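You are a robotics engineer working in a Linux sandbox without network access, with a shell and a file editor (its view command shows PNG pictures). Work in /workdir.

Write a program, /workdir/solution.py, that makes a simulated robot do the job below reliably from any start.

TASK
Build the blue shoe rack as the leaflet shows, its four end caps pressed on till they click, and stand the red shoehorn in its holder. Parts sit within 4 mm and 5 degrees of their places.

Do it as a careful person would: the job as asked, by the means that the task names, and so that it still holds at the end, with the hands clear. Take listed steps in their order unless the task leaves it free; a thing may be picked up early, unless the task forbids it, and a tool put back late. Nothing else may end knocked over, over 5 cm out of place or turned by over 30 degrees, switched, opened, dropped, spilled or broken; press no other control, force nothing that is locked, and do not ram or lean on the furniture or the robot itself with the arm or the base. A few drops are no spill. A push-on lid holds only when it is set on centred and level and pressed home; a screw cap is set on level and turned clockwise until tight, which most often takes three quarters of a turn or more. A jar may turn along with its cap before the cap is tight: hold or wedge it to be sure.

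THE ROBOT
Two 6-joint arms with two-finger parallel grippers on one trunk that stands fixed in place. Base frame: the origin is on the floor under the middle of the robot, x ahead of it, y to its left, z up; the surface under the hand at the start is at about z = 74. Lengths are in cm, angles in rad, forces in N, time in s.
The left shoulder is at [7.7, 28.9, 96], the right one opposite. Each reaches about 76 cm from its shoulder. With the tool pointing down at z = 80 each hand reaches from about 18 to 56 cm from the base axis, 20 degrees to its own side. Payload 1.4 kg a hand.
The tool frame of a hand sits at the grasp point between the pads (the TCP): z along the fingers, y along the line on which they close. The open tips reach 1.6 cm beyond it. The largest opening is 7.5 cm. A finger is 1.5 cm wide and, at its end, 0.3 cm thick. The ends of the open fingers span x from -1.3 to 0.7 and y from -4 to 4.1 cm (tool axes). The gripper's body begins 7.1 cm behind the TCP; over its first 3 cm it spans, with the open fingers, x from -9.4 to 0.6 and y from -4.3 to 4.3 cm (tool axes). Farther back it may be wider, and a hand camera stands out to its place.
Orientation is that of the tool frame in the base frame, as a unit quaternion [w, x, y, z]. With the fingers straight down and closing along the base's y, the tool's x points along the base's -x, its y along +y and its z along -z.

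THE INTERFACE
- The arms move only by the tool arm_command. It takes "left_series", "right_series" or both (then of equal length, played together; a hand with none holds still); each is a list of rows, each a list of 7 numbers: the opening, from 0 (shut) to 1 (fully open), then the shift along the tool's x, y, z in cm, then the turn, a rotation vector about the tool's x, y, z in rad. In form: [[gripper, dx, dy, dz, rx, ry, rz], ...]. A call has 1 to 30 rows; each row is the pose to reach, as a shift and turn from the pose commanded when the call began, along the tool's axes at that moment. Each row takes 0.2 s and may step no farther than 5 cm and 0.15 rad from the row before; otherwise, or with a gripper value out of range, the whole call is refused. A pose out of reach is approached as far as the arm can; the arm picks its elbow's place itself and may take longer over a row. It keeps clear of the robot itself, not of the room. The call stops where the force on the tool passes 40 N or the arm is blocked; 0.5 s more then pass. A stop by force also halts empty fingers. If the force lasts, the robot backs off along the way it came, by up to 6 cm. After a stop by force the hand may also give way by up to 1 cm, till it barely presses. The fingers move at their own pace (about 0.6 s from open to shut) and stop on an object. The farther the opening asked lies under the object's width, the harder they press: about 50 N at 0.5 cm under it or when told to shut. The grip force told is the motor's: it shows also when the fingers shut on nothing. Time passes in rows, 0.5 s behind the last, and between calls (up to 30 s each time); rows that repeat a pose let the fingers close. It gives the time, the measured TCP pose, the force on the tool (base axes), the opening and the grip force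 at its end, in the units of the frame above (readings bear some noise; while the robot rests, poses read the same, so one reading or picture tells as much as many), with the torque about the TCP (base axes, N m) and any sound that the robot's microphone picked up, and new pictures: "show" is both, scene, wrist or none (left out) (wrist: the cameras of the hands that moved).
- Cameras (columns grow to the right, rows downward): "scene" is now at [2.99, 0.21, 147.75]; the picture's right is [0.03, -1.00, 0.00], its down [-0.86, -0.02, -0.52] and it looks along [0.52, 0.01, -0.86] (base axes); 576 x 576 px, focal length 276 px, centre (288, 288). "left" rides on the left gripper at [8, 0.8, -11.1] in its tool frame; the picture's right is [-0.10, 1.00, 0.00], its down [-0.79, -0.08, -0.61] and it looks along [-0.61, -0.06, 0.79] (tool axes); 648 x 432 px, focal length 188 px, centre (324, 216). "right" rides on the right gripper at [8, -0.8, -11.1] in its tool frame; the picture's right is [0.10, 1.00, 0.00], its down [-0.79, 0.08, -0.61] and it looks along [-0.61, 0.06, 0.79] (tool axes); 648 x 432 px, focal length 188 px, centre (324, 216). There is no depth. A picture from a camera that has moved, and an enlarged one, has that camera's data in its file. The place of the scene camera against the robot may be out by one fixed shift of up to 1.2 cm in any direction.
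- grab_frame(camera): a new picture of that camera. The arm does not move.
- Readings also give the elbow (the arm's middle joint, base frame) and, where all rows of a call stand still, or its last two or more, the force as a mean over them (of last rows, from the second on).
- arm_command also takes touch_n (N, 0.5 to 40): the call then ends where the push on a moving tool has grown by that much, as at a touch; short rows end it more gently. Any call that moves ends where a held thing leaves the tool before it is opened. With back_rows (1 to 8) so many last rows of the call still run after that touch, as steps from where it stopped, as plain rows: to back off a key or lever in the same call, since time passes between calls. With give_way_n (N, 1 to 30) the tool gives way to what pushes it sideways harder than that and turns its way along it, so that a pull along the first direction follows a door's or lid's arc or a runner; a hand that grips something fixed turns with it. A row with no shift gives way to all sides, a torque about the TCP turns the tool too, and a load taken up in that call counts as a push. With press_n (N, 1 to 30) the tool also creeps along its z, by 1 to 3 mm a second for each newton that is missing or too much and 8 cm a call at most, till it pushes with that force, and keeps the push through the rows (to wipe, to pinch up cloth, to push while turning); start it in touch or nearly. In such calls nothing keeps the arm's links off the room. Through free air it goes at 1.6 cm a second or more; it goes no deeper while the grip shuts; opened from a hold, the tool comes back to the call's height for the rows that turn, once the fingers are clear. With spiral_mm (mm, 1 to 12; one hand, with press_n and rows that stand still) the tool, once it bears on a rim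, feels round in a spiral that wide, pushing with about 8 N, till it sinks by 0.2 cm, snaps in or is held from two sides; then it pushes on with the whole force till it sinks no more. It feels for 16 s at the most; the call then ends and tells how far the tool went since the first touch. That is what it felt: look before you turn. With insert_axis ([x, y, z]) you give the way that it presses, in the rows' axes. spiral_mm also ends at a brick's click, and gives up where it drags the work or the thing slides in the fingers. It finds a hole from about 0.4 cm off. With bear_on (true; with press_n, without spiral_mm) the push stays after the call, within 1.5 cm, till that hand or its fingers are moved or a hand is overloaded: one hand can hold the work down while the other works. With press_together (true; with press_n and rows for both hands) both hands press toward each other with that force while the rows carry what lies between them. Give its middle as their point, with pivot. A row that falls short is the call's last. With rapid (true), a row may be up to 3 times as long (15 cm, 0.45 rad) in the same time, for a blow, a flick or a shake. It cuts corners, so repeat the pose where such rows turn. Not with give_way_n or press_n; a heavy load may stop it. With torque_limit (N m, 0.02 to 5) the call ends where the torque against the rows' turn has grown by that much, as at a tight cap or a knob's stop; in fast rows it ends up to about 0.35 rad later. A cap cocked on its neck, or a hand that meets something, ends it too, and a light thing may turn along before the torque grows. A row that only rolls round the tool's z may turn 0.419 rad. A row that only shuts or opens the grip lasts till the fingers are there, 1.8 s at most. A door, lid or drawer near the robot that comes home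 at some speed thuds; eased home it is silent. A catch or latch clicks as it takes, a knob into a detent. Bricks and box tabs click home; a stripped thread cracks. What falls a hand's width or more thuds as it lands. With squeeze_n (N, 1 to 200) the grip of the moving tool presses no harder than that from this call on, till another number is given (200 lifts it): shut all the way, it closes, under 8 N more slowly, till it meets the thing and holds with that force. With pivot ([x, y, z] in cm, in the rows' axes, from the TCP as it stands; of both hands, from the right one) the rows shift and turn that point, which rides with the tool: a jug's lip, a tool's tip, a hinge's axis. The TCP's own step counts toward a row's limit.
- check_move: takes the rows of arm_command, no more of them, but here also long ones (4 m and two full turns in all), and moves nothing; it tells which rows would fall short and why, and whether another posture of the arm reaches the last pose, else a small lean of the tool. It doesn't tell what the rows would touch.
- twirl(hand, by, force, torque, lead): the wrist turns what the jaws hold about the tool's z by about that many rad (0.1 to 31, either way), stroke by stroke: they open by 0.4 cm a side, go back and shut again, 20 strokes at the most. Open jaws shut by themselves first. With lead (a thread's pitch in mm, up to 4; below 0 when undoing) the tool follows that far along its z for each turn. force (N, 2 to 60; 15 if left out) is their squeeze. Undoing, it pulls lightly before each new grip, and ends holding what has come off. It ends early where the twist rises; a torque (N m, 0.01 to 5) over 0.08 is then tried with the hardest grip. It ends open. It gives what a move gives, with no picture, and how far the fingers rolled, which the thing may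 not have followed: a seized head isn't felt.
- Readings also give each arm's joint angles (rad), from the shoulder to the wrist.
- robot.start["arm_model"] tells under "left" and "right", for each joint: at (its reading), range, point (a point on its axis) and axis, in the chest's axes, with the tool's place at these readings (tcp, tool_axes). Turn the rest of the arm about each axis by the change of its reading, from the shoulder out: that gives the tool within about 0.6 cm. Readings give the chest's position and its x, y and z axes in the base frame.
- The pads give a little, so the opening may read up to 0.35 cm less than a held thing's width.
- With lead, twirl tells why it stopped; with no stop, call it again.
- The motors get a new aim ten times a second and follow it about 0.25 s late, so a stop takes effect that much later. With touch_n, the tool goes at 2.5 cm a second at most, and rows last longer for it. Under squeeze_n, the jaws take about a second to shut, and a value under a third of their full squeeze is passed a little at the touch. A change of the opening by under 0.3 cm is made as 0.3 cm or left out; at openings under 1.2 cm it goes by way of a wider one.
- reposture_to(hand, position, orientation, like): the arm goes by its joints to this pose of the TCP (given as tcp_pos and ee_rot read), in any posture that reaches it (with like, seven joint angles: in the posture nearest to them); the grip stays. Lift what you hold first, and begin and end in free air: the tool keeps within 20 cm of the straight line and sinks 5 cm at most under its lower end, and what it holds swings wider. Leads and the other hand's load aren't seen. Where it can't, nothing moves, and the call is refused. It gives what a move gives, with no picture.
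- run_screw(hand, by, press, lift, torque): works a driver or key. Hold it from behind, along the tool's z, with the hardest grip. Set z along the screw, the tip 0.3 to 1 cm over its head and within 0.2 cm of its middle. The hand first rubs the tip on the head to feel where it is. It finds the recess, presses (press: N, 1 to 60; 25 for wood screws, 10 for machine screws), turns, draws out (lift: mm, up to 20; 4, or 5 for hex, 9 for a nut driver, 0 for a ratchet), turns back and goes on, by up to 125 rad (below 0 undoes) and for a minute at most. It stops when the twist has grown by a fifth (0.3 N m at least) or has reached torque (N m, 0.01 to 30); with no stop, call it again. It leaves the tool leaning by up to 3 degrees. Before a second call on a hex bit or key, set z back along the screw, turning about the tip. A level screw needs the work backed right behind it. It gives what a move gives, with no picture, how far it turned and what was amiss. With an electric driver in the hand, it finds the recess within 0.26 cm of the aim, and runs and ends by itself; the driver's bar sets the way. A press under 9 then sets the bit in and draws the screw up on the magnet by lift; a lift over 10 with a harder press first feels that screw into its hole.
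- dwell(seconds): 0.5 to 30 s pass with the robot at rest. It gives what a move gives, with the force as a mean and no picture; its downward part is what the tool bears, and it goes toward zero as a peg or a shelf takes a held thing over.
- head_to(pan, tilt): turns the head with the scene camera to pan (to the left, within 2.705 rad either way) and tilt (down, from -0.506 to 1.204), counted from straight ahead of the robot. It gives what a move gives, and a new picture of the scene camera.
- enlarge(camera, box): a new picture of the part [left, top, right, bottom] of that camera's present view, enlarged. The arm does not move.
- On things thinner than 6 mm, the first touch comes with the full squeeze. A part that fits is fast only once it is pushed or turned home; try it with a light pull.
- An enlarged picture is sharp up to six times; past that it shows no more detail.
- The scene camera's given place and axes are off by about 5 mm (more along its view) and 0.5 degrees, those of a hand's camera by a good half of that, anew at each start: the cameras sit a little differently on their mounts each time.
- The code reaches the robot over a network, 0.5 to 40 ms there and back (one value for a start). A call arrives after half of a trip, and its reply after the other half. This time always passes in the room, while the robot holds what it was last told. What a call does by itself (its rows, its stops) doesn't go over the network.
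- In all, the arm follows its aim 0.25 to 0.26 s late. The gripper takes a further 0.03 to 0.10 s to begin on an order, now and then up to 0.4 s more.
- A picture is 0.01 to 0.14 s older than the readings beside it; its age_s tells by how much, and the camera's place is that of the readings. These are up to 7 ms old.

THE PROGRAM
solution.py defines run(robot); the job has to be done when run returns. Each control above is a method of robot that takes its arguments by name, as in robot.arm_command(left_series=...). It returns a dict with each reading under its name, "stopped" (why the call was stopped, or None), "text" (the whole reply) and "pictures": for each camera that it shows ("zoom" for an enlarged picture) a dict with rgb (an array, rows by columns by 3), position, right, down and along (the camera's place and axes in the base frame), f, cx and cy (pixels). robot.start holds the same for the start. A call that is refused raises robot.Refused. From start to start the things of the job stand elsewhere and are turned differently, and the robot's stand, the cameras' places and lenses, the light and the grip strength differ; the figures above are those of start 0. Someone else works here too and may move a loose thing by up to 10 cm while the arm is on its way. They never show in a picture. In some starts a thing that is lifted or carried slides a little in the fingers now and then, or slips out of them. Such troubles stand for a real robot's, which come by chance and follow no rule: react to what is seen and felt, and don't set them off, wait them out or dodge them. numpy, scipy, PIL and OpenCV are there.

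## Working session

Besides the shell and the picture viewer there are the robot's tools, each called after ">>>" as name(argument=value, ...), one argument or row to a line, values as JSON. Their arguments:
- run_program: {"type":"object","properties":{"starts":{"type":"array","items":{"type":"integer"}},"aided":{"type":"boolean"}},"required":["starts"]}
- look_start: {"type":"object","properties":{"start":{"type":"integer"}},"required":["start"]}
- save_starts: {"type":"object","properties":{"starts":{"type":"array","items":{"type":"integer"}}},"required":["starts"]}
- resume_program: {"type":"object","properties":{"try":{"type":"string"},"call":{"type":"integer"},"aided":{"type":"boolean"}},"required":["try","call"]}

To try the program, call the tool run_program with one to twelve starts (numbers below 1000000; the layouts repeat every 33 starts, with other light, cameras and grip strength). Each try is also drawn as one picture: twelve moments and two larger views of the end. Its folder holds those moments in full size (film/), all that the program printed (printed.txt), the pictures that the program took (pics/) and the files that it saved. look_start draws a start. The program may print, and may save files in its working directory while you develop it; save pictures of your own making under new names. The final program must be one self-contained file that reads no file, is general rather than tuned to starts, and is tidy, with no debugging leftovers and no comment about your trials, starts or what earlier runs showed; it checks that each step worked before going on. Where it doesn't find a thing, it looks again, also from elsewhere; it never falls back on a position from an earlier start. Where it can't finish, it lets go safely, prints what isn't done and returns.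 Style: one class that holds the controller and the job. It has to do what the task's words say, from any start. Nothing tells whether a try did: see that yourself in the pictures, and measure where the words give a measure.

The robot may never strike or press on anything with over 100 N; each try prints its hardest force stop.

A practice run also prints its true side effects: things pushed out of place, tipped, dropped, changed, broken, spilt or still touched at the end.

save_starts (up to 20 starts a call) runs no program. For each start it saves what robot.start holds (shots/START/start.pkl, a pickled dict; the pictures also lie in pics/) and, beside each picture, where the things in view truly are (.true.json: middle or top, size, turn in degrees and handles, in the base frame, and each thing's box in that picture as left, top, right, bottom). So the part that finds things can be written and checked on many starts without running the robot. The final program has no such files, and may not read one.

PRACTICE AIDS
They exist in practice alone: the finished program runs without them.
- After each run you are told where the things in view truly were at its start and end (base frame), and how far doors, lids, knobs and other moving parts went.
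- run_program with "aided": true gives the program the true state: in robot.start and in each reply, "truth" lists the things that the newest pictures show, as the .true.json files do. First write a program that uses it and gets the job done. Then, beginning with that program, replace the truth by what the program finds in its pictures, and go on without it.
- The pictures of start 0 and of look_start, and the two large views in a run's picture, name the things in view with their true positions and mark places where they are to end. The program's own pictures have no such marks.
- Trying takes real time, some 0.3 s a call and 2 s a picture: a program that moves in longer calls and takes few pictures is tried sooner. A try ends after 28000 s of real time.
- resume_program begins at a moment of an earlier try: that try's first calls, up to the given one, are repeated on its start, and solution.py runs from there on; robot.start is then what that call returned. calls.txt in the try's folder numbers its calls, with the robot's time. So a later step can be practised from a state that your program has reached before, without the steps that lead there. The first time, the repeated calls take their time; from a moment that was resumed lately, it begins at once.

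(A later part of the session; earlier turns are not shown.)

```bash
cd /workdir && cat src/c_fit.py
```

```text
# ---------------------------------------------------------------- fitting shapes to pictures

class Body:
    """A pose relative to a parent (or to the room), with the shape that rides on it."""

    def __init__(self, T, shape=None, parent=None, kind=None):
        self.T, self.shape, self.parent, self.kind, self.slots = T, shape, parent, kind, None

    def world(self):
        return self.parent.world() @ self.T if self.parent else self.T

    def middle(self):
        return apply(self.world(), self.shape.middle)

    def hull(self):
        return apply(self.world(), self.shape.hull)

    def lineage(self):
        return [self] + (self.parent.lineage() if self.parent else [])

    def put(self, T, parent=None):
        """Sets the pose in the room, and what the body moves with from now on."""
        self.T, self.parent = inv(parent.world()) @ T if parent else T, parent

    def basis(self):
        """How the pose moves with the body's estimated numbers."""
        return np.eye(6)

    def nudge(self, by):
        self.T = self.T @ step(by)


class Belief:
    """The joint covariance of all that is estimated: the poses of things and cameras, and the arms' errors."""

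    def __init__(self):
        self.P, self.bodies = np.zeros((0, 0)), []

    def add(self, body, spread=(0,) * 6):
        body.slots = len(self.P) + np.arange(len(spread))
        self.P = block_diag(self.P, np.diag(np.square(spread)))
        self.bodies.append(body)
        return body

    def fade(self, slots, kept):
        self.P[slots] *= kept
        self.P[:, slots] *= kept

    def doubt(self, body, spread, frame=None, afresh=False):
        """Adds doubt of three shifts and three turns, in the axes of frame or else level about the body's middle."""
        slots = body.slots[-6:]
        if afresh:
            self.fade(slots, 0)
        A = adjoint(inv(body.world()) @ (pose(body.middle()) if frame is None else frame)) * spread
        self.P[np.ix_(slots, slots)] += A @ A.T

    def attach(self, body, parent):
        """Lets the body, where it is now, move with another parent."""
        M, back = np.eye(len(self.P)), inv(body.world())
        M[body.slots] = 0
        for sign, nodes in ((1, body.lineage()), (-1, parent.lineage() if parent else [])):
            for node in nodes:
                M[np.ix_(body.slots, node.slots)] += sign * adjoint(back @ node.world()) @ node.basis()
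        self.P = M @ self.P @ M.T
        body.put(body.world(), parent)

    def basis(self, bodies):
        G = np.zeros((6 * len(bodies), len(self.P)))
        for k, body in enumerate(bodies):
            G[6 * k:6 * k + 6, body.slots] = body.basis()
        return G

    def update(self, G, spread, offset, information):
        gain = self.P @ G.T
        change = gain @ np.linalg.solve(spread, offset)
        self.P -= gain @ np.linalg.solve(np.eye(len(G)) + information @ spread, information) @ gain.T
        self.P = (self.P + self.P.T) / 2
        for body in self.bodies:
            body.nudge(change[body.slots])


class View:
    """A picture, the body of the camera that took it, and the bodies and balls that may block its sight."""

    def __init__(self, picture, camera, solids=(), balls=np.zeros((0, 4))):
        self.camera, self.solids, self.balls, self.f = camera, list(solids), balls, float(picture["f"])
        self.centre = np.array([picture["cx"], picture["cy"]], float) - 0.5
        self.rgb = cv2.GaussianBlur(np.asarray(picture["rgb"], np.float32), (0, 0), 0.7)
        self.size = np.array(self.rgb.shape[1::-1])
        self.balanced = self.rgb / self.grey_cast()
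        self.maps = {}

    def grey_cast(self):
        pixels = self.rgb[::4, ::4].reshape(-1, 3) + 1
        tint = pixels / pixels.mean(1, keepdims=True)
        grey = (np.ptp(tint, axis=1) < 0.45) & (tint[:, 2] < 1.1) & (pixels.mean(1) > 0.5 * pixels.mean())
        return np.median(tint[grey], axis=0).astype(np.float32) if grey.sum() > 50 else np.ones(3, np.float32)

    def colour(self, name):
        """How much each pixel has of a colour: about 0 for none and 1 for the full colour."""
        if name not in self.maps:
            r, g, b = np.moveaxis(self.balanced, 2, 0)
            total = r + g + b + 25
            if name == "blue":
                self.maps[name] = (b - r) / total / 0.3
            elif name == "red":
                self.maps[name] = (r - 2 * g + b) / total / 0.4
            elif name == "wood":
                self.maps[name] = (np.minimum(r - b, 2.5 * (g - b))) / total / 0.2
            else:
                self.maps[name] = np.log(total) / 0.7
        return self.maps[name]

    def project(self, points):
        local = apply(inv(self.camera.world()), points)
        depth = np.maximum(local[..., 2], 0.5)
        return self.centre + self.f * local[..., :2] / depth[..., None], local[..., 2]

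    def shows(self, pixels, border=3):
        return ((pixels > border) & (pixels < self.size - 1 - border)).all(-1)

    @staticmethod
    def sample(image, pixels):
        grid = np.ascontiguousarray(pixels, np.float32).reshape(len(pixels), -1, 2)
        found = cv2.remap(image, grid, None, cv2.INTER_LINEAR, borderMode=cv2.BORDER_REPLICATE)
        return found.reshape(pixels.shape[:-1] + image.shape[2:])

    def edge_maps(self, name, blur):
        """The strength of a colour's edges for six directions, widened by blur pixels."""
        if (name, blur) not in self.maps:
            image = cv2.GaussianBlur(self.colour(name), (0, 0), max(0.6, 0.3 * blur))
            scale = max(1.0, 0.4 * blur) / 8
            gx, gy = cv2.Sobel(image, cv2.CV_32F, 1, 0, scale=scale), cv2.Sobel(image, cv2.CV_32F, 0, 1, scale=scale)
            size = np.hypot(gx, gy) + 1e-6
            strength = np.tanh(size / 0.1)
            self.maps[name, blur] = np.stack([
                cv2.GaussianBlur(strength * (((gx * np.cos(a) + gy * np.sin(a)) / size) ** 4 - 0.2), (0, 0), blur)
                for a in np.arange(6, dtype=np.float32) * np.float32(np.pi / 6)])
        return self.maps[name, blur]

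    def silhouette(self, bodies, border=0):
        """The pixels that the bodies cover, and those within a border of cm round them."""
        mask = np.zeros(self.rgb.shape[:2], np.uint8)
        for body in bodies:
            for solid in body.shape.solids:
                pixels, depth = self.project(apply(body.world(), solid))
                if depth.min() > 1:
                    outline = cv2.convexHull(np.rint(pixels).astype(np.int32))
                    cv2.fillConvexPoly(mask, outline, 1)
                    cv2.polylines(mask, [outline], True, 1, max(1, int(2 * border * self.f / depth.mean())))
        return mask > 0


def hidden(eye, points, bodies, balls):
    """Which points have one of the balls, or a solid of the bodies, between them and the eye."""
    rays, far = unit(points - eye), size(points - eye)

    def behind(centres, radii):
        along = np.clip(rays @ (centres - eye).T, 0, far[:, None])
        return (size(centres - eye) ** 2 - 2 * along * (rays @ (centres - eye).T) + along ** 2 < radii ** 2).any(1)

    covered = behind(balls[:, :3], balls[:, 3])
    for body in bodies:
        near = np.flatnonzero(behind(body.middle()[None], body.shape.radius) & ~covered)
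        back = inv(body.world())
        start, way = apply(back, eye), (rays[near] * (far[near, None] - 0.12)) @ back[:3, :3].T
        for planes in body.shape.planes if len(near) else ():
            height, slope = planes[:, :3] @ start + planes[:, 3] + 0.002, way @ planes[:, :3].T
            at = -height / np.where(np.abs(slope) < 1e-9, 1e-9, slope)
            covered[near] |= np.where(slope < 0, at, 0).max(1) < np.where(slope >= 0, at, 1).min(1).clip(max=1)
    return covered


class Fit:
    """Moves bodies and cameras, within their doubt, until the targets' edges lie on edges in the pictures."""
    MODEL_ERROR = np.array([0.008, 0.008, 0.008, 0.0004, 0.0004, 0.0004])
    rng = np.random.default_rng(0)

    def __init__(self, belief, views, targets):
        self.belief, self.views, self.targets = belief, views, targets
        nodes = [node for body in targets + [view.camera for view in views] for node in body.lineage()]
        self.free = [node for node in dict.fromkeys(nodes) if node.slots is not None]
        self.prior = [body.T for body in self.free]
        self.basis = belief.basis(self.free)
        self.spread = self.basis @ belief.P @ self.basis.T + np.diag(np.tile(self.MODEL_ERROR ** 2, len(self.free)))
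        self.stiffness, self.information = np.linalg.inv(self.spread), 0 * self.spread
        self.matches = []

    def offset(self):
        return np.concatenate([gap(T, body.T) for T, body in zip(self.prior, self.free)])

    def move(self, by):
        for k, body in enumerate(self.free):
            body.T = body.T @ step(by[6 * k:6 * k + 6])

    def undo(self):
        for T, body in zip(self.prior, self.free):
            body.T = T

    def accept(self):
        offset = self.offset()
        self.undo()
        self.belief.update(self.basis, self.spread, offset, self.information)

    def solve(self, *wanted):
        """Refines the poses, as they are or else after coarse searches, and keeps the best match of the wanted."""
        def outcome():
            away = self.offset()
            score = np.mean([self.share(body, weighted=True) for body in wanted]) + self.share() - 0.002 * away @ self.stiffness @ away
            return score, [body.T for body in self.free], self.information, self.matches

        self.refine()
        best = outcome()
        for alone in [None, *(body for body in wanted if body.parent and body in self.free)] * 2:
            if all(self.share(body, weighted=True) > 0.84 for body in ([alone] if alone else wanted)):
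                continue
            if not alone:
                self.undo()
            self.search(alone).refine()
            best = max(best, outcome(), key=lambda result: result[0])
            _, poses, self.information, self.matches = best
            for body, T in zip(self.free, poses):
                body.T = T
        return self

    def share(self, *bodies, weighted=False):
        """The share of the visible edge points, of these targets or of all, that lie on an edge in the pictures."""
        sets = [(good, weights ** weighted) for body, weights, good in self.matches if body in bodies or not bodies]
        return sum(good @ weights for good, weights in sets) / max(sum(weights.sum() for _, weights in sets), 12)

    def visible_edges(self, alone=None):
        for view in self.views:
            eye = view.camera.world()[:3, 3]
            for body in [alone] if alone else self.targets:
                T = body.world()
                edges = body.shape.outline(apply(inv(T), eye))
                pixels, depth = view.project(apply(T, edges[:, :3]))
                edges = edges[view.shows(pixels) & (depth > 2)]
                points = apply(T, edges[:, :3])
                across = size(np.cross(unit(points - eye), edges[:, 3:] @ T[:3, :3].T))
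                solids = dict.fromkeys(view.solids + [body]) if view.solids else ()
                edges = edges[~hidden(eye, points, solids, view.balls) & (across > 0.2)]
                if len(edges):
                    yield view, body, edges

    def linearise(self, view, body, edges):
        """Pixels, image normals and depths of edge points, and how the pixels move with the free poses."""
        T, C = body.world(), view.camera.world()
        points = apply(T, edges[:, :3])
        pixels, depth = view.project(points)
        slope = (view.f * C[:3, :2].T - (pixels - view.centre)[:, :, None] * C[:3, 2]) / depth[:, None, None]
        along = unit(np.einsum("nij,nj->ni", slope, edges[:, 3:] @ T[:3, :3].T))
        motion = np.zeros((len(points), 2, len(self.spread)))
        for k, node in enumerate(self.free):
            sign = (node in body.lineage()) - (node in view.camera.lineage())
            if sign:
                N = node.world()
                lever = np.cross((points - N[:3, 3])[:, None], slope)
                motion[:, :, 6 * k:6 * k + 6] = sign * np.concatenate([slope @ N[:3, :3], lever @ N[:3, :3]], 2)
        return pixels, along[:, ::-1] * [-1, 1], depth, motion

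    def search(self, alone=None):
        """A coarse random search over the free poses, or that of one target alone, on ever sharper edge maps."""
        chosen = np.repeat([alone in (None, body) for body in self.free], 6)
        mean, covariance = -self.offset() * chosen, self.spread * np.outer(chosen, chosen)
        for _ in range(6):
            sets = []
            for view, body, edges in self.visible_edges(alone):
                edges = self.rng.permutation(edges)[:200]
                pixels, normals, _, motion = self.linearise(view, body, edges)
                width = np.sqrt(((motion @ covariance) * motion).sum((1, 2)).mean())
                sets.append((view, body.shape, edges, pixels, normals, motion, width))
            if all(width < 2 for *_, width in sets):
                break
            trials = self.rng.multivariate_normal(mean, covariance, 1500, method="eigh").astype(np.float32)
            trials[0] = 0
            away = trials + self.offset()
            score = -0.3 * ((away @ self.stiffness) * away).sum(1)
            for view, shape, edges, pixels, normals, motion, width in sets:
                blur = 1.5 if width < 7 else 3 if width < 16 else 6
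                moves = trials @ motion.reshape(-1, len(mean)).T.astype(np.float32)
                at = np.clip(np.rint(pixels + moves.reshape(len(trials), -1, 2)), 0, view.size - 1).astype(int)
                way = np.rint(np.arctan2(normals[:, 1], normals[:, 0]) / (np.pi / 6)).astype(int) % 6
                score += view.edge_maps(shape.colour, blur)[way, at[..., 1], at[..., 0]] @ shape.weights(edges) * max(1, blur / 2)
            best = trials[np.argsort(-score)[:40]]
            centre = best[:8].mean(0)
            self.move(centre)
            mean, covariance = 0 * mean, 1.5 * (best - centre).T @ (best - centre) / len(best) + 0.02 * covariance
        return self

    @staticmethod
    def nearby_edges(view, colour, pixels, normals, reach):
        """For each point, the offsets along its normal and the strengths of the three best edges."""
        offsets = np.arange(-reach - 1, reach + 1.01, 0.5)
        grid = pixels[:, None] + offsets[None, :, None] * normals[:, None]
        along = normals[:, None, ::-1] * [-1, 1]
        profile = sum(view.sample(view.rgb, grid + s * along) for s in (-1, 0, 1)) / 3
        change = np.linalg.norm(profile[:, 2:] - profile[:, :-2], axis=2)
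        level = np.linalg.norm(profile[:, 1:-1], axis=2) + 40
        left, mid, right = change[:, :-2], change[:, 1:-1], change[:, 2:]
        strength = np.where((mid > left) & (mid >= right) & view.shows(grid[:, 2:-2], 1), mid / level[:, 1:-1], 0)
        if colour != "grey":
            tint = np.clip(4 * view.sample(view.colour(colour), grid) - 0.8, 0, 1)
            farther = np.clip(4 * view.sample(view.colour(colour), 2 * grid - pixels[:, None]) - 0.8, 0, 0.4)
            strength *= np.maximum(ndimage.maximum_filter1d(tint, 9, axis=1)[:, 2:-2], farther.max(1, keepdims=True))
        where = offsets[2:-2] + 0.25 * (left - right) / np.minimum(left - 2 * mid + right, -1e-6)
        best = np.argsort(-strength, axis=1)[:, :3]
        return np.take_along_axis(where, best, 1), np.take_along_axis(strength, best, 1)

    def refine(self):
        for reach in (5, 3, 2.5):
            sets, owners, self.matches = [], [], []
            for view, body, edges in self.visible_edges():
                owners.append((body, body.shape.weights(edges)))
                pixels, normals, depth, motion = self.linearise(view, body, edges)
                scale = view.f / depth
                wide = reach * max(1.0, np.median(scale) / 20)
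                where, strength = self.nearby_edges(view, body.shape.colour, pixels, normals, np.ceil(wide))
                noise = np.hypot(0.4, 0.025 * scale)
                sets.append((np.einsum("ni,nik->nk", normals, motion), where, strength, noise, wide + 0 * noise))
            if not sets:
                break
            J, where, strength, noise, wide = (np.concatenate(column) for column in zip(*sets))
            trust = np.clip((strength - 0.015) / 0.05, 0, 1) * np.sqrt(strength / (strength[:, :1] + 1e-9))
            pull, by = self.stiffness @ self.offset(), np.zeros(len(self.spread))
            for share in (0.5, 0.35, 0.25, 0.15, 0, 0):
                miss = where - (J @ by)[:, None]
                weights = trust / (1 + (miss / np.maximum(1.5 * noise, share * wide)[:, None]) ** 2) ** 2
                pick = weights.argmax(1)[:, None]
                weight = 0.25 * weights.max(1) / noise ** 2
                self.information = J.T @ (J * weight[:, None])
                wanted = J.T @ (weight * np.take_along_axis(where, pick, 1)[:, 0])
                by = np.linalg.solve(self.information + self.stiffness, wanted - pull)
            self.move(by)
            good = ((np.abs(where - (J @ by)[:, None]) < 2.2 * noise[:, None]) & (strength > 0.025)).any(1)
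            good = np.split(good, np.cumsum([len(weights) for _, weights in owners]))
            self.matches = [(*owner, found) for owner, found in zip(owners, good)]
        return self
```

```bash
cd /workdir && cat src/d_kin.py src/e_find.py
```

```text
# ---------------------------------------------------------------- the arms

class Arm(Body):
    """One arm: its kinematics, the errors of its readings as learnt so far, and the true pose T of its tool.

    The joints are base turn, shoulder, elbow, wrist pitch, wrist swing and roll. The errors are a shift and turn
    of the base, joint offsets, the joints' sag under weight, a shift and turn of the tool, and a passing rest.
    """
    UPPER, FORE, WRIST, TIP = 26.4, np.array([-6.0, 0, 24.5]), 7.2, np.array([4.4, 0, 16.8])
    BASE, JOINTS, SAG, TOOL, REST = (slice(k, k + 6) for k in range(0, 30, 6))
    SPREAD = np.array([[0.3, 0.3, 0.3, 0.008, 0.008, 0.008], [0.035] * 6, [0, 0.003, 0.003, 0.008, 0.008, 0.004],
                       [0.25, 0.25, 0.25, 0.015, 0.015, 0.015], [0.1, 0.1, 0.1, 0.003, 0.003, 0.003]]).ravel()
    PLAY = np.array([0.008, 0.012, 0.016, 0.028, 0.025, 0.025])
    PARK = np.array([0.0, -0.6, 1.8, 1.2, 1.45, -0.5])
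    STRIDE, WIDEST = np.array([45.0, 45, 40, 26, 22, 12]), 7.5

    def __init__(self, side, model):
        super().__init__(np.eye(4), HAND)
        self.side, self.sign = side, 1 if side == "right" else -1
        self.base = np.array([6.0, -30.0 * self.sign, 96.0])
        self.low, self.high = np.delete(np.array(model["range"]), 2, 0).T
        self.errors = np.zeros(30)
        self.errors[self.SAG] = 0, 0, 0, 0.014, 0.014, 0
        self.fingers = [Body(np.eye(4), shape, self) for shape in FINGERS]
        self.camera = Body(np.eye(4), parent=self)
        self.read, self.width, self.opening, self.force, self.held = np.eye(4), 0.0, self.WIDEST, np.zeros(3), None
        self.aim = np.eye(4)

    def links(self, q):
        """Tool poses, and the points and axes of the joints, for joint angles of shape (..., 6)."""
        q, s = np.asarray(q, float), self.sign
        A = spin(2, s * q[..., 0])
        shoulder = self.base + 2 * A[..., 0]
        elbow = shoulder + self.UPPER * (A @ spin(1, q[..., 1]))[..., 2]
        wrist = elbow + A @ spin(1, q[..., 1] + q[..., 2]) @ self.FORE
        W = A @ spin(1, q[..., 1:4].sum(-1))
        swing = wrist + self.WRIST * W[..., 2]
        R = W @ spin(0, s * (q[..., 4] - np.pi / 2)) @ spin(2, s * q[..., 5])
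        points = np.stack([self.base + 0 * shoulder, shoulder, elbow, wrist, swing, swing], -2)
        axes = np.stack([s * A[..., 2], A[..., 1], A[..., 1], A[..., 1], s * W[..., 0], s * R[..., 2]], -2)
        return pose(swing + R @ self.TIP, R), points, axes

    def forward(self, q):
        return self.links(q)[0]

    def inverse(self, T):
        """Joint angles for tool poses of shape (..., 4, 4), and how far they keep from their limits."""
        R, s = T[..., :3, :3], self.sign
        swing = T[..., :3, 3] - R @ self.TIP - self.base
        heading = np.arctan2(swing[..., 1], swing[..., 0])
        local = spin(2, -heading) @ R
        lean = -np.arcsin(np.clip(local[..., 1, 2], -1, 1))
        pitch = np.arctan2(local[..., 0, 2], local[..., 2, 2]) % (2 * np.pi)
        rest = spin(0, -lean) @ spin(1, -pitch) @ local
        out = np.hypot(swing[..., 0], swing[..., 1]) - 2 - self.WRIST * np.sin(pitch)
        up = swing[..., 2] - self.WRIST * np.cos(pitch)
        fore = np.linalg.norm(self.FORE)
        cosine = (out ** 2 + up ** 2 - self.UPPER ** 2 - fore ** 2) / (2 * self.UPPER * fore)
        bend = np.arccos(np.clip(cosine, -1, 1))
        shoulder = np.arctan2(out, up) - np.arctan2(fore * np.sin(bend), self.UPPER + fore * np.cos(bend))
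        elbow = bend - np.arctan2(self.FORE[0], self.FORE[2])
        q = np.stack([s * heading, shoulder, elbow, pitch - shoulder - elbow, np.pi / 2 + s * lean,
                      s * np.arctan2(rest[..., 1, 0], rest[..., 0, 0])], -1)
        room = np.minimum(q - self.low, self.high - q).min(-1)
        return q, np.minimum(room, np.where(cosine < 1, bend - 0.25, 0.75 - cosine))

    def weight_torques(self, q):
        T, points, axes = self.links(q)
        hand = T[..., :3, 3] + T[..., :3, :3] @ [-4.4, 0, -10]
        shoulder, elbow, wrist, swing = np.moveaxis(points[..., 1:5, :], -2, 0)
        masses = [(1.5, (shoulder + elbow) / 2, 2), (1.0, (elbow + wrist) / 2, 3), (0.45, wrist, 4), (0.4, swing, 5),
                  (0.7, hand, 6)]
        return sum((axes * np.cross(place[..., None, :] - points, -0.098 * mass * UP)).sum(-1) * (np.arange(6) < joints)
                   for mass, place, joints in masses)

    def joint_errors(self, q):
        return self.errors[self.JOINTS] + self.errors[self.SAG] * self.weight_torques(q)

    def end_errors(self):
        return (pose(self.base) @ step(self.errors[self.BASE]) @ pose(-self.base),
                step(self.errors[self.TOOL]) @ step(self.errors[self.REST]))

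    def true_pose(self, read):
        q, (before, after) = self.inverse(read)[0], self.end_errors()
        return before @ self.forward(q + self.joint_errors(q)) @ inv(self.forward(q)) @ read @ after

    def read_pose(self, T):
        """What the readings show when the tool truly is at the poses T."""
        before, after = self.end_errors()
        q = self.inverse(inv(before) @ T @ inv(after))[0]
        return self.forward(q - self.joint_errors(q - self.joint_errors(q)))

    def basis(self):
        q = self.inverse(self.read)[0]
        T, points, axes = self.links(q)
        joints = np.hstack([np.cross(axes, T[:3, 3] - points) @ T[:3, :3], axes @ T[:3, :3]]).T
        return np.hstack([adjoint(inv(T) @ pose(self.base)), joints, joints * self.weight_torques(q), np.eye(6), np.eye(6)])

    def nudge(self, by):
        wanted = self.T @ step(self.basis() @ by)
        self.errors += by
        self.errors[self.REST] += gap(self.true_pose(self.read), wanted)
        self.T = self.true_pose(self.read)

    def take_readings(self, reply, belief):
        w, *xyz = reply[self.side + "_ee_rot"]
        read = pose(reply[self.side + "_tcp_pos"], Rotation.from_quat([*xyz, w]).as_matrix())
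        moved = gap(self.read, read)
        way = size(moved[:3]) / 40 + size(moved[3:]) / 1.5
        if way > 0.002:
            kept, slots = np.exp(-way), self.slots[self.REST]
            self.errors[self.REST] *= kept
            belief.fade(slots, kept)
            belief.P[slots, slots] += (1 - kept ** 2) * self.SPREAD[self.REST] ** 2 + (0.15 * self.SPREAD[self.REST]) ** 2
        self.read, self.T = read, self.true_pose(read)
        self.width, self.force = reply[self.side + "_gripper_width"], np.array(reply[self.side + "_contact_force"])
        for side, finger in zip((-1, 1), self.fingers):
            finger.T = pose((0, side * self.width / 2, 0))

    def allow_for_trailing(self, share):
        """Moves aim, the readings that the present command is expected to give, toward the actual readings."""
        self.aim = self.aim @ step(share * gap(self.aim, self.read))

    def joints(self):
        return self.inverse(self.T)[0]

    @staticmethod
    def finger_balls(opening):
        """Balls (x, y, z, radius) in the tool's frame that fill the fingers."""
        slices = [(1.5, -0.6, 0.3), (0.9, -1.2, 0.38), (0.3, -1.8, 0.48), (-0.5, -2.7, 0.72), (-1.5, -3.9, 1.1),
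                  (-2.7, -5.7, 1.7), (-4.0, -7.7, 2.3), (-5.3, -9.3, 2.9)]
        return np.array([(x, side * (opening + thick) / 2, z, thick / 2) for z, back, thick in slices for side in (-1, 1)
                         for x in np.linspace(0.7 - thick / 2, back + thick / 2, 3 if z > 0.5 else 5)])

    def body_balls(self, q):
        """The centres, for joint angles of shape (n, 6), and the radii of balls that fill the hand and the arm."""
        T, points, axes = self.links(q)
        hand = np.array([(x, y, -7.3, 1.9) for x in (-0.7, -4.3, -7.9) for y in (-3, 0, 3)]
                        + [(-4.4, 0, -11, 3.1), (-4.4, 0, -14.5, 3.1), (8.3, -0.8 * self.sign, -11.4, 1.5)]
                        + [(x, 0, -11.6, 1.1) for x in (0, 2, 4, 6)])
        shoulder, elbow, wrist, swing = np.moveaxis(points[:, 1:5], 1, 0)
        links = [swing, swing - 4.2 * self.sign * axes[:, 4], wrist] + [wrist + k / 5 * (elbow - wrist) for k in range(1, 6)]
        links += [elbow + k / 4 * (shoulder - elbow) for k in (1, 2)]
        return np.concatenate([apply(T, hand[:, :3]), np.stack(links, 1)], 1), np.r_[hand[:, 3], 4.2, 3.8, [5.0] * 8]

    def balls(self, q):
        """Balls (x, y, z, radius) in the room that fill the arm at the joint angles q."""
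        (centres, radii), fingers = self.body_balls(q[None]), self.finger_balls(self.width)
        return np.vstack([np.c_[centres[0], radii], np.c_[apply(self.forward(q), fingers[:, :3]), fingers[:, 3]]])

    def hand_balls(self):
        """Balls in the tool's frame that fill the fingers and what they hold."""
        if not self.held:
            return np.vstack([self.finger_balls(self.width), self.finger_balls(self.opening)])
        load = self.held.shape.balls
        return np.vstack([self.finger_balls(self.width), np.c_[apply(self.held.T, load[:, :3]), load[:, 3]]])


# ---------------------------------------------------------------- finding things on the table

class Chart:
    """A picture laid out on the table's plane: rows go along x, columns along y."""
    CELL = 0.4
    GRID = np.stack(np.meshgrid(np.arange(16, 92, CELL), np.arange(-70, 66, CELL), indexing="ij"), -1)

    def __init__(self, view, known):
        self.view = view
        self.covered = view.silhouette(known, 0.25)

    def laid_out(self, image, height):
        """The image's values at a height over the table, and where they are free to be seen."""
        pixels, depth = self.view.project(np.dstack([self.GRID, np.full(self.GRID.shape[:2], TABLE + height)]))
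        free = self.view.shows(pixels) & (depth > 2) & (View.sample(self.covered.astype(np.float32), pixels) < 0.5)
        return View.sample(image, pixels), free

    def stencil(self, shape, T):
        """Weights that favour the shape's colour on its footprint and the lack of it a little way off."""
        half = int((size(apply(T, shape.hull)[:, :2]).max() + 3) / self.CELL)
        inside = np.zeros((2 * half + 1,) * 2, np.uint8)
        for block in shape.blocks:
            cells = apply(T, corners(*block))[:, 1::-1] / self.CELL + half
            cv2.fillConvexPoly(inside, cv2.convexHull(np.rint(16 * cells).astype(np.int32)), 1, shift=4)
        away = ndimage.distance_transform_edt(1 - inside) * self.CELL
        around = (away > 1.2) & (away < 2.4)
        return (inside / inside.sum() - around / around.sum()).astype(np.float32)

    def likeness(self, colour, height):
        """How much each cell looks like a thing of a colour. Grey things stand out by being lighter or darker."""
        tint, free = self.laid_out(self.view.colour(colour), height)
        if colour == "grey":
            tint = ndimage.maximum_filter(np.abs(tint - ndimage.median_filter(tint, 13)), 2) / 0.35
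        return np.where(free, np.clip(1.5 * tint - 0.3, 0, 1), 0.15).astype(np.float32)

    def places(self, shape, count, allowed):
        """The likeliest level poses on the table for a shape to lie in, among the allowed cells."""
        rest, yaws = shape.resting(shape.rolls[0]), [0.0] if shape is CAP else degrees(0, 177, 3)
        tint = self.likeness(shape.colour, apply(rest, shape.middle)[2])
        scores = np.stack([cv2.filter2D(tint, -1, self.stencil(shape, turned(2, yaw) @ rest)) for yaw in yaws])
        best = scores.max(0) * allowed
        for _ in range(count):
            cell = np.unravel_index(best.argmax(), best.shape)
            if best[cell] > 0.2:
                place = flat(*self.GRID[cell], TABLE, yaws[scores[:, cell[0], cell[1]].argmax()])
                reach = np.maximum(np.ptp(apply(rest, shape.hull), axis=0)[:2] / 4, 1.8)
                best[size((self.GRID - self.GRID[cell]) @ place[:2, :2] / reach) < 1] = 0
                yield place

    def wall(self, start):
        """The dark line in which the table meets a wall to the right of y = start, as a pose on that line."""
        light, free = self.laid_out(self.view.colour("grey"), 0)
        rows = np.flatnonzero(np.abs(self.GRID[:, 0, 0] - 55) < 28)
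        xs, ys = self.GRID[rows, 0, 0] - 45, self.GRID[0, :, 1]
        dip = np.minimum(np.roll(light, 6, 1), np.roll(light, -6, 1)) - ndimage.uniform_filter(light, 3)
        dip = np.where(ndimage.minimum_filter(free, 5), np.tanh(dip / 0.5), 0)
        lines = [(y, yaw) for y in ys[ys < start] for yaw in degrees(-15, 15, 0.5)]
        cells = np.rint((np.array([y + xs * np.tan(yaw) for y, yaw in lines]) - ys[0]) / self.CELL).astype(int)
        scores = dip[rows, cells.clip(0, len(ys) - 1)].mean(1)
        y, yaw = lines[scores.argmax()]
        return scores.max(), flat(45, y, TABLE, yaw)

    def leaflet(self):
        """The middle of the near edge of the largest white sheet, as a pose, and half the length of that edge."""
        light, free = self.laid_out(self.view.colour("grey"), 0)
        ahead = np.abs(self.GRID[..., 1]) < 40
        excess = light - np.median(light[free & ahead & (self.GRID[..., 0] > 45)])
        white = ahead & (excess > 0.55 * np.percentile(excess[free & ahead], 97))
        patches = ndimage.label(ndimage.binary_closing(ndimage.binary_opening(white, np.ones((2, 5))), np.ones((5, 13))))[0]
        sheet = patches == np.bincount(patches[patches > 0], minlength=1).argmax()
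        columns = np.flatnonzero(sheet.any(0))
        xs, ys = self.GRID[sheet.argmax(0)[columns], columns].T
        slope = np.median((xs[20:] - xs[:-20]) / (ys[20:] - ys[:-20]))
        x = np.percentile(xs - slope * ys, 30)
        first, last = ys[np.abs(xs - slope * ys - x) < 3][[0, -1]]
        return flat(x + slope * (first + last) / 2, (first + last) / 2, TABLE, -np.arctan(slope)), (last - first) / 2
```

```bash
cd /workdir && cat src/e_plan.py
```

```text
# ---------------------------------------------------------------- grips and paths

def grip(place, heading, tilt, depth, lean=0.0):
    """The tool's pose in the frame of a part whose place lies depth in front of the tool's centre point."""
    return pose(place) @ turned(1, lean) @ tool((0, 0, 0), heading, tilt) @ pose((0, 0, -depth))


def shallow(radius, tilt):
    """The depth of a grip on a lying rod that keeps the finger tips just off the table."""
    return 1.65 - (radius - 0.2 - 0.55 * abs(np.cos(tilt))) / abs(np.sin(tilt))


def rail_grips():
    firm = [(grip((0, 0, z), 0, tilt, 0.6), abs(z) / 3) for z in (-3, 0, 3) for tilt in degrees(50, 130, 10)]
    lying = [(grip((0, 0, z), 0, tilt, shallow(RAIL_RADIUS, tilt)), 6 + abs(z) / 2)
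             for z in (-6, -3, 0, 3, 6) for tilt in degrees(50, 130, 20)]
    return firm + lying


def post_grips():
    firm = [(grip((0, 0, z), 0, np.radians(tilt), 0.3), 4 * (z > SHOULDER))
            for z, tilt in ((17.1, 15), (17.1, 30), (13.6, 28), (13.2, 36), (12.4, 44), (11.5, 51), (11, 58))]
    lying = [(grip((0, 0, z), 0, tilt, shallow(0.78, tilt)), 6 + abs(z - 11) / 2)
             for z in (7, 11, 13.5) for tilt in np.radians([-58, -45, 56, 63, 70, 90, 110, 130])]
    return firm + lying


def frame_grips():
    """Across an upright frame, across one that lies on another face, and by a tooth of one that lies far off."""
    upright = [(grip((0, y, 1.42), heading, tilt, 0.8 + 1.7 * abs(lean), lean), (y / 6) ** 2 + (6 + 8 * abs(lean)) * (lean != 0))
               for y in (-7.8, -4, 0, 4, 7.8) for heading in ACROSS for tilt in degrees(-20, 50, 10)
               for lean in np.radians([-25, -15, 0, 15, 25])]
    tipped = [(grip((0, y, FRAME_TOP / 2), heading, tilt, 1.55, -roll), 12 + (y / 4) ** 2)
              for y in (-7.8, -4, 0, 4, 7.8) for heading in ACROSS for tilt in degrees(-15, 45, 15) for roll in FRAME.rolls[1:]]
    tooth = [(grip((x, y, z), heading, np.radians(tilt), 1.65), 8 + abs(y) / 4) for y in (-4, 0, 4)
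             for x, z, heading, tilt in ((-0.6, 2.05, 0, 45), (-0.55, 2.1, 0, 55), (-0.5, 2.1, 0, 65),
                                         (-1.7, 2.1, np.pi, 45), (-1.6, 2.43, np.pi, 55), (-1.53, 2.68, np.pi, 62))]
    return upright + tipped + tooth


class Kind:
    """A kind of part and how it is handled.

    width    what the fingers close on; they come with the given opening
    depth    how far it is lowered from the mouth of its seat
    grips    tool poses in its frame, each with a cost
    turns    the poses in which it looks the same
    joints   the points at which it meets the rack
    play     how exactly it has to be lined up
    shove    how far the arm may push on against it at the mouth
    caught   how deep it has to be in to be let go
    release  its pose, from its seat, when the fingers open by spare
    """

    def __init__(self, name, shape, width, opening, depth, grips, turns=np.eye(4)[None], joints=((0, 0, 0),),
                 play=0.12, shove=0.5, caught=0.7, spare=1.0, release=np.eye(4)):
        self.name, self.shape, self.width, self.opening, self.depth = name, shape, width, opening, depth
        self.grips, self.costs = (np.array(column) for column in zip(*grips))
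        self.turns, self.joints, self.rise, self.slack = turns, joints, depth + 2, width + spare
        self.play, self.shove, self.caught, self.release = play, shove, caught, release


ACROSS, LYING, SPINS = (-np.pi / 2, np.pi / 2), turned(1, np.pi / 2), turned(2, degrees(0, 345, 15))
BASES = Kind("foot", FOOT, 2.59, 4.6, 4.5,
             [(grip((x, y, 2.0), heading, tilt, 0.5), abs(y) / 8) for x in (-SPAN, SPAN) for y in (-7.8, 0, 7.8)
              for heading in ACROSS for tilt in degrees(0, 40, 20)])
RAILS = Kind("rail", RAIL, 1.3, 2.7, NOTCH_DEPTH, rail_grips(), np.concatenate([SPINS, turned(0, np.pi) @ SPINS]),
             joints=[(0, 0, -RAIL_HALF), (0, 0, RAIL_HALF)])
POSTS = Kind("post", POST, 1.5, 3.3, FOOT_TOP - FLOOR, post_grips(), SPINS, play=0.07, shove=0.27, caught=1.1)
FRAMES = Kind("side frame", FRAME, 2.59, 3.85, POST_LENGTH - SHOULDER, frame_grips(),
              joints=[(0, -PITCH, 0), (0, PITCH, 0)], caught=1.4)
CAPS = Kind("end cap", CAP, 2.0, 3.8, POST_LENGTH - SHOULDER - FRAME_TOP,
            [(grip((0, 0, 1.15), 0, tilt, 0.95), 0) for tilt in np.radians([0, 10, 20, 30, 38, 44, 50])]
            + [(grip((0, 0, 1.05), 0, tilt, 1.1), 4) for tilt in degrees(58, 340, 20)], SPINS)
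HORNS = Kind("shoehorn", HORN, 0.7, 2.8, FOOT_TOP - FLOOR - 1.4,
             [(grip((0.25, 0, 13.9), heading, tilt, 0.9), 0) for heading in ACROSS for tilt in degrees(-30, 40, 10)],
             play=0.09, shove=0.27, spare=0.65, release=pose((0.02, 0, 1.4)) @ turned(1, 0.055))


class Seat:
    """The place T, in the foot's frame, of a part of a kind. It rests on parts of the kind bearer, or on the foot."""

    def __init__(self, kind, T, bearer=None):
        self.kind, self.T, self.bearer, self.part = kind, T, bearer, None


def leaflet_steps():
    shelf = FLOOR + SHOULDER
    lower, upper = (top - NOTCH_DEPTH + RAIL_RADIUS for top in (FOOT_TOP, shelf + FRAME_TOP))
    return {"lower rails": [Seat(RAILS, pose((0, y, lower)) @ LYING) for y in NOTCHES],
            "posts": [Seat(POSTS, pose((x, y, FLOOR))) for x, y in HOLES],
            "side frames": [Seat(FRAMES, flat(x, 0, shelf, np.pi * (x < 0)), POSTS) for x in (-SPAN, SPAN)],
            "end caps": [Seat(CAPS, pose((x, y, shelf + FRAME_TOP)), POSTS) for x, y in HOLES],
            "upper rails": [Seat(RAILS, pose((0, y, upper)) @ LYING, FRAMES) for y in NOTCHES],
            "shoehorn": [Seat(HORNS, pose((*SLOT, FLOOR)))]}


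BACK_OFF = pose((0, 0, -5.0))


class Room:
    """What an arm has to keep clear of: the table, the blocks of some bodies, and some balls.

    least holds the smallest allowed margin of the joints, gap at the fingers and gap round the arm.
    """
    FAR, ROOMY, TIGHT = 8.0, (0.05, 0.08, 0.5), (0.0, -0.2, -0.2)
    rng = np.random.default_rng(0)

    def __init__(self, bodies, balls=(), least=ROOMY):
        self.least = least
        self.blocks = [(body.world() @ pose(block.mean(0)), (block[1] - block[0]) / 2)
                       for body in bodies for block in body.shape.blocks]
        self.blocks += [(pose(ball[:3]), np.full(3, 0.9 * ball[3])) for ball in balls]

    def distance(self, points):
        """How far points are from the nearest block, up to FAR."""
        cloud = points.reshape(-1, 3).T.astype(np.float32, order="C")
        best = np.full(cloud.shape[1], self.FAR ** 2, np.float32)
        low, high = cloud.min(1, initial=1e3) - self.FAR, cloud.max(1, initial=-1e3) + self.FAR
        for T, half in self.blocks:
            extent = np.abs(T[:3, :3]) @ half
            if (T[:3, 3] + extent > low).all() and (T[:3, 3] - extent < high).all():
                back = inv(T).astype(np.float32)
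                outside = np.abs(back[:3, :3] @ cloud + back[:3, 3:]) - half.astype(np.float32)[:, None]
                best = np.minimum(best, np.square(np.maximum(outside, 0)).sum(0))
        return np.sqrt(best).reshape(points.shape[:-1])

    def gap_to(self, centres, radii):
        """The least gap between each set of balls and the table or a block."""
        return (np.minimum(self.distance(centres), centres[..., 2] - TABLE) - radii).min(-1)

    def clearance(self, arm, q, hand):
        """The least gap round the arm, with the balls hand in its tool's frame, for each set of joint angles."""
        return np.minimum(self.gap_to(*arm.body_balls(q)) - 0.5, self.gap_to(apply(arm.forward(q), hand[:, :3]), hand[:, 3]))

    def strain(self, arm, tools, opening):
        """A cost for each tool pose that grows near the joints' limits and near things, and is infinite at them."""
        costs = np.full(tools.shape[:-2], np.inf)
        near = (tools[..., 2, 2] < -0.3) & (arm.inverse(tools)[1] > -0.25)
        margin = arm.inverse(arm.read_pose(tools[near]))[1]
        near[near] = margin > self.least[0]
        fingers = arm.finger_balls(opening)
        slack = np.stack([margin[margin > self.least[0]], self.gap_to(apply(tools[near], fingers[:, :3]), fingers[:, 3]),
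                          self.gap_to(*arm.body_balls(arm.inverse(tools[near])[0]))], -1)
        slack = (slack - self.least) / (np.array([0.35, 0.6, 3.0]) - self.least)
        costs[near] = np.where(slack.min(1) > 0, 3 * np.square(1 - slack.clip(0, 1)).sum(1), np.inf)
        return costs

    def station(self, arm, kind, tools, opening):
        """The cost of taking or leaving a part with each tool pose: open fingers back off, shut ones rise."""
        costs = self.strain(arm, tools, opening)
        for legs, width in ((tools @ BACK_OFF, opening), (raised(tools, kind.rise), kind.width), (tools, kind.width),
                            (tools @ pose(BACK_OFF[:3, 3] / 2), opening), (raised(tools, kind.rise / 2), kind.width)):
            alive = np.isfinite(costs)
            costs[alive] = np.maximum(costs[alive], self.strain(arm, legs[alive], width))
        return costs + 3 * (1 + tools[..., 2, 2]) + 6 * tools[..., 2, 1] ** 2

    def stances(self, arm, kind, T, opening, wanted=slice(None)):
        """For each wanted grip on a part at T, the least cost over the part's turns and the tool's pose for it."""
        tools = T @ kind.turns[:, None] @ kind.grips
        costs = np.full(tools.shape[:2], np.inf)
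        costs[:, wanted] = self.station(arm, kind, tools[:, wanted], opening)
        return costs.min(0), tools[costs.argmin(0), np.arange(len(kind.grips))]

    def path(self, arm, start, goal, hand, berth):
        """Joint angles between which straight moves lead from start to goal, giving everything a berth, or None."""
        ends = np.array([start, goal])
        gaps = self.clearance(arm, ends, hand)

        def free(q):
            needed = (gaps - 0.2 + 0.12 * size((q[:, None] - ends) * arm.STRIDE)).min(1)
            return self.clearance(arm, q, hand) > np.minimum(needed, berth)

        def open_between(a, b):
            if (a, b) not in known:
                known[a, b] = known[b, a] = free(np.linspace(nodes[a], nodes[b], int(lengths[a, b] / 1.5))).all()
            return known[a, b]

        nodes, known = np.vstack([ends, arm.PARK]), {}
        trials = raised(arm.forward(ends)[:, None], np.array([3.0, 7, 12, 18, 25])).reshape(-1, 4, 4)
        for spread in (5, 9, 14, 20, 25):
            along = arm.forward(start + self.rng.uniform(-0.3, 1.3, (40, 1)).clip(0, 1) * (goal - start))
            along = along @ step(self.rng.normal(0, spread / 60, (40, 6)) * [0, 0, 0, 1, 1, 1])
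            along = shifted(along, spread * self.rng.uniform((-1.5, -1, 0), (0.5, 1, 2), (40, 3)))
            q, margin = arm.inverse(np.concatenate([trials, along]))
            nodes, trials = np.vstack([nodes, q[(margin > 0.15) & free(q)]]), trials[:0]
            lengths = size((nodes[:, None] - nodes) * arm.STRIDE) + 8
            for _ in range(80):
                for pair, passable in known.items():
                    lengths[pair] *= passable
                route = route_to(1, csgraph.dijkstra(csr_matrix(lengths), indices=0, return_predecessors=True)[1])
                if route[0] != 0:
                    break
                if all(open_between(*pair) for pair in chain(route)):
                    return nodes[route]
        return None


def route_to(node, predecessors):
    route = [node]
    while predecessors[route[0]] >= 0:
        route.insert(0, predecessors[route[0]])
    return route
```

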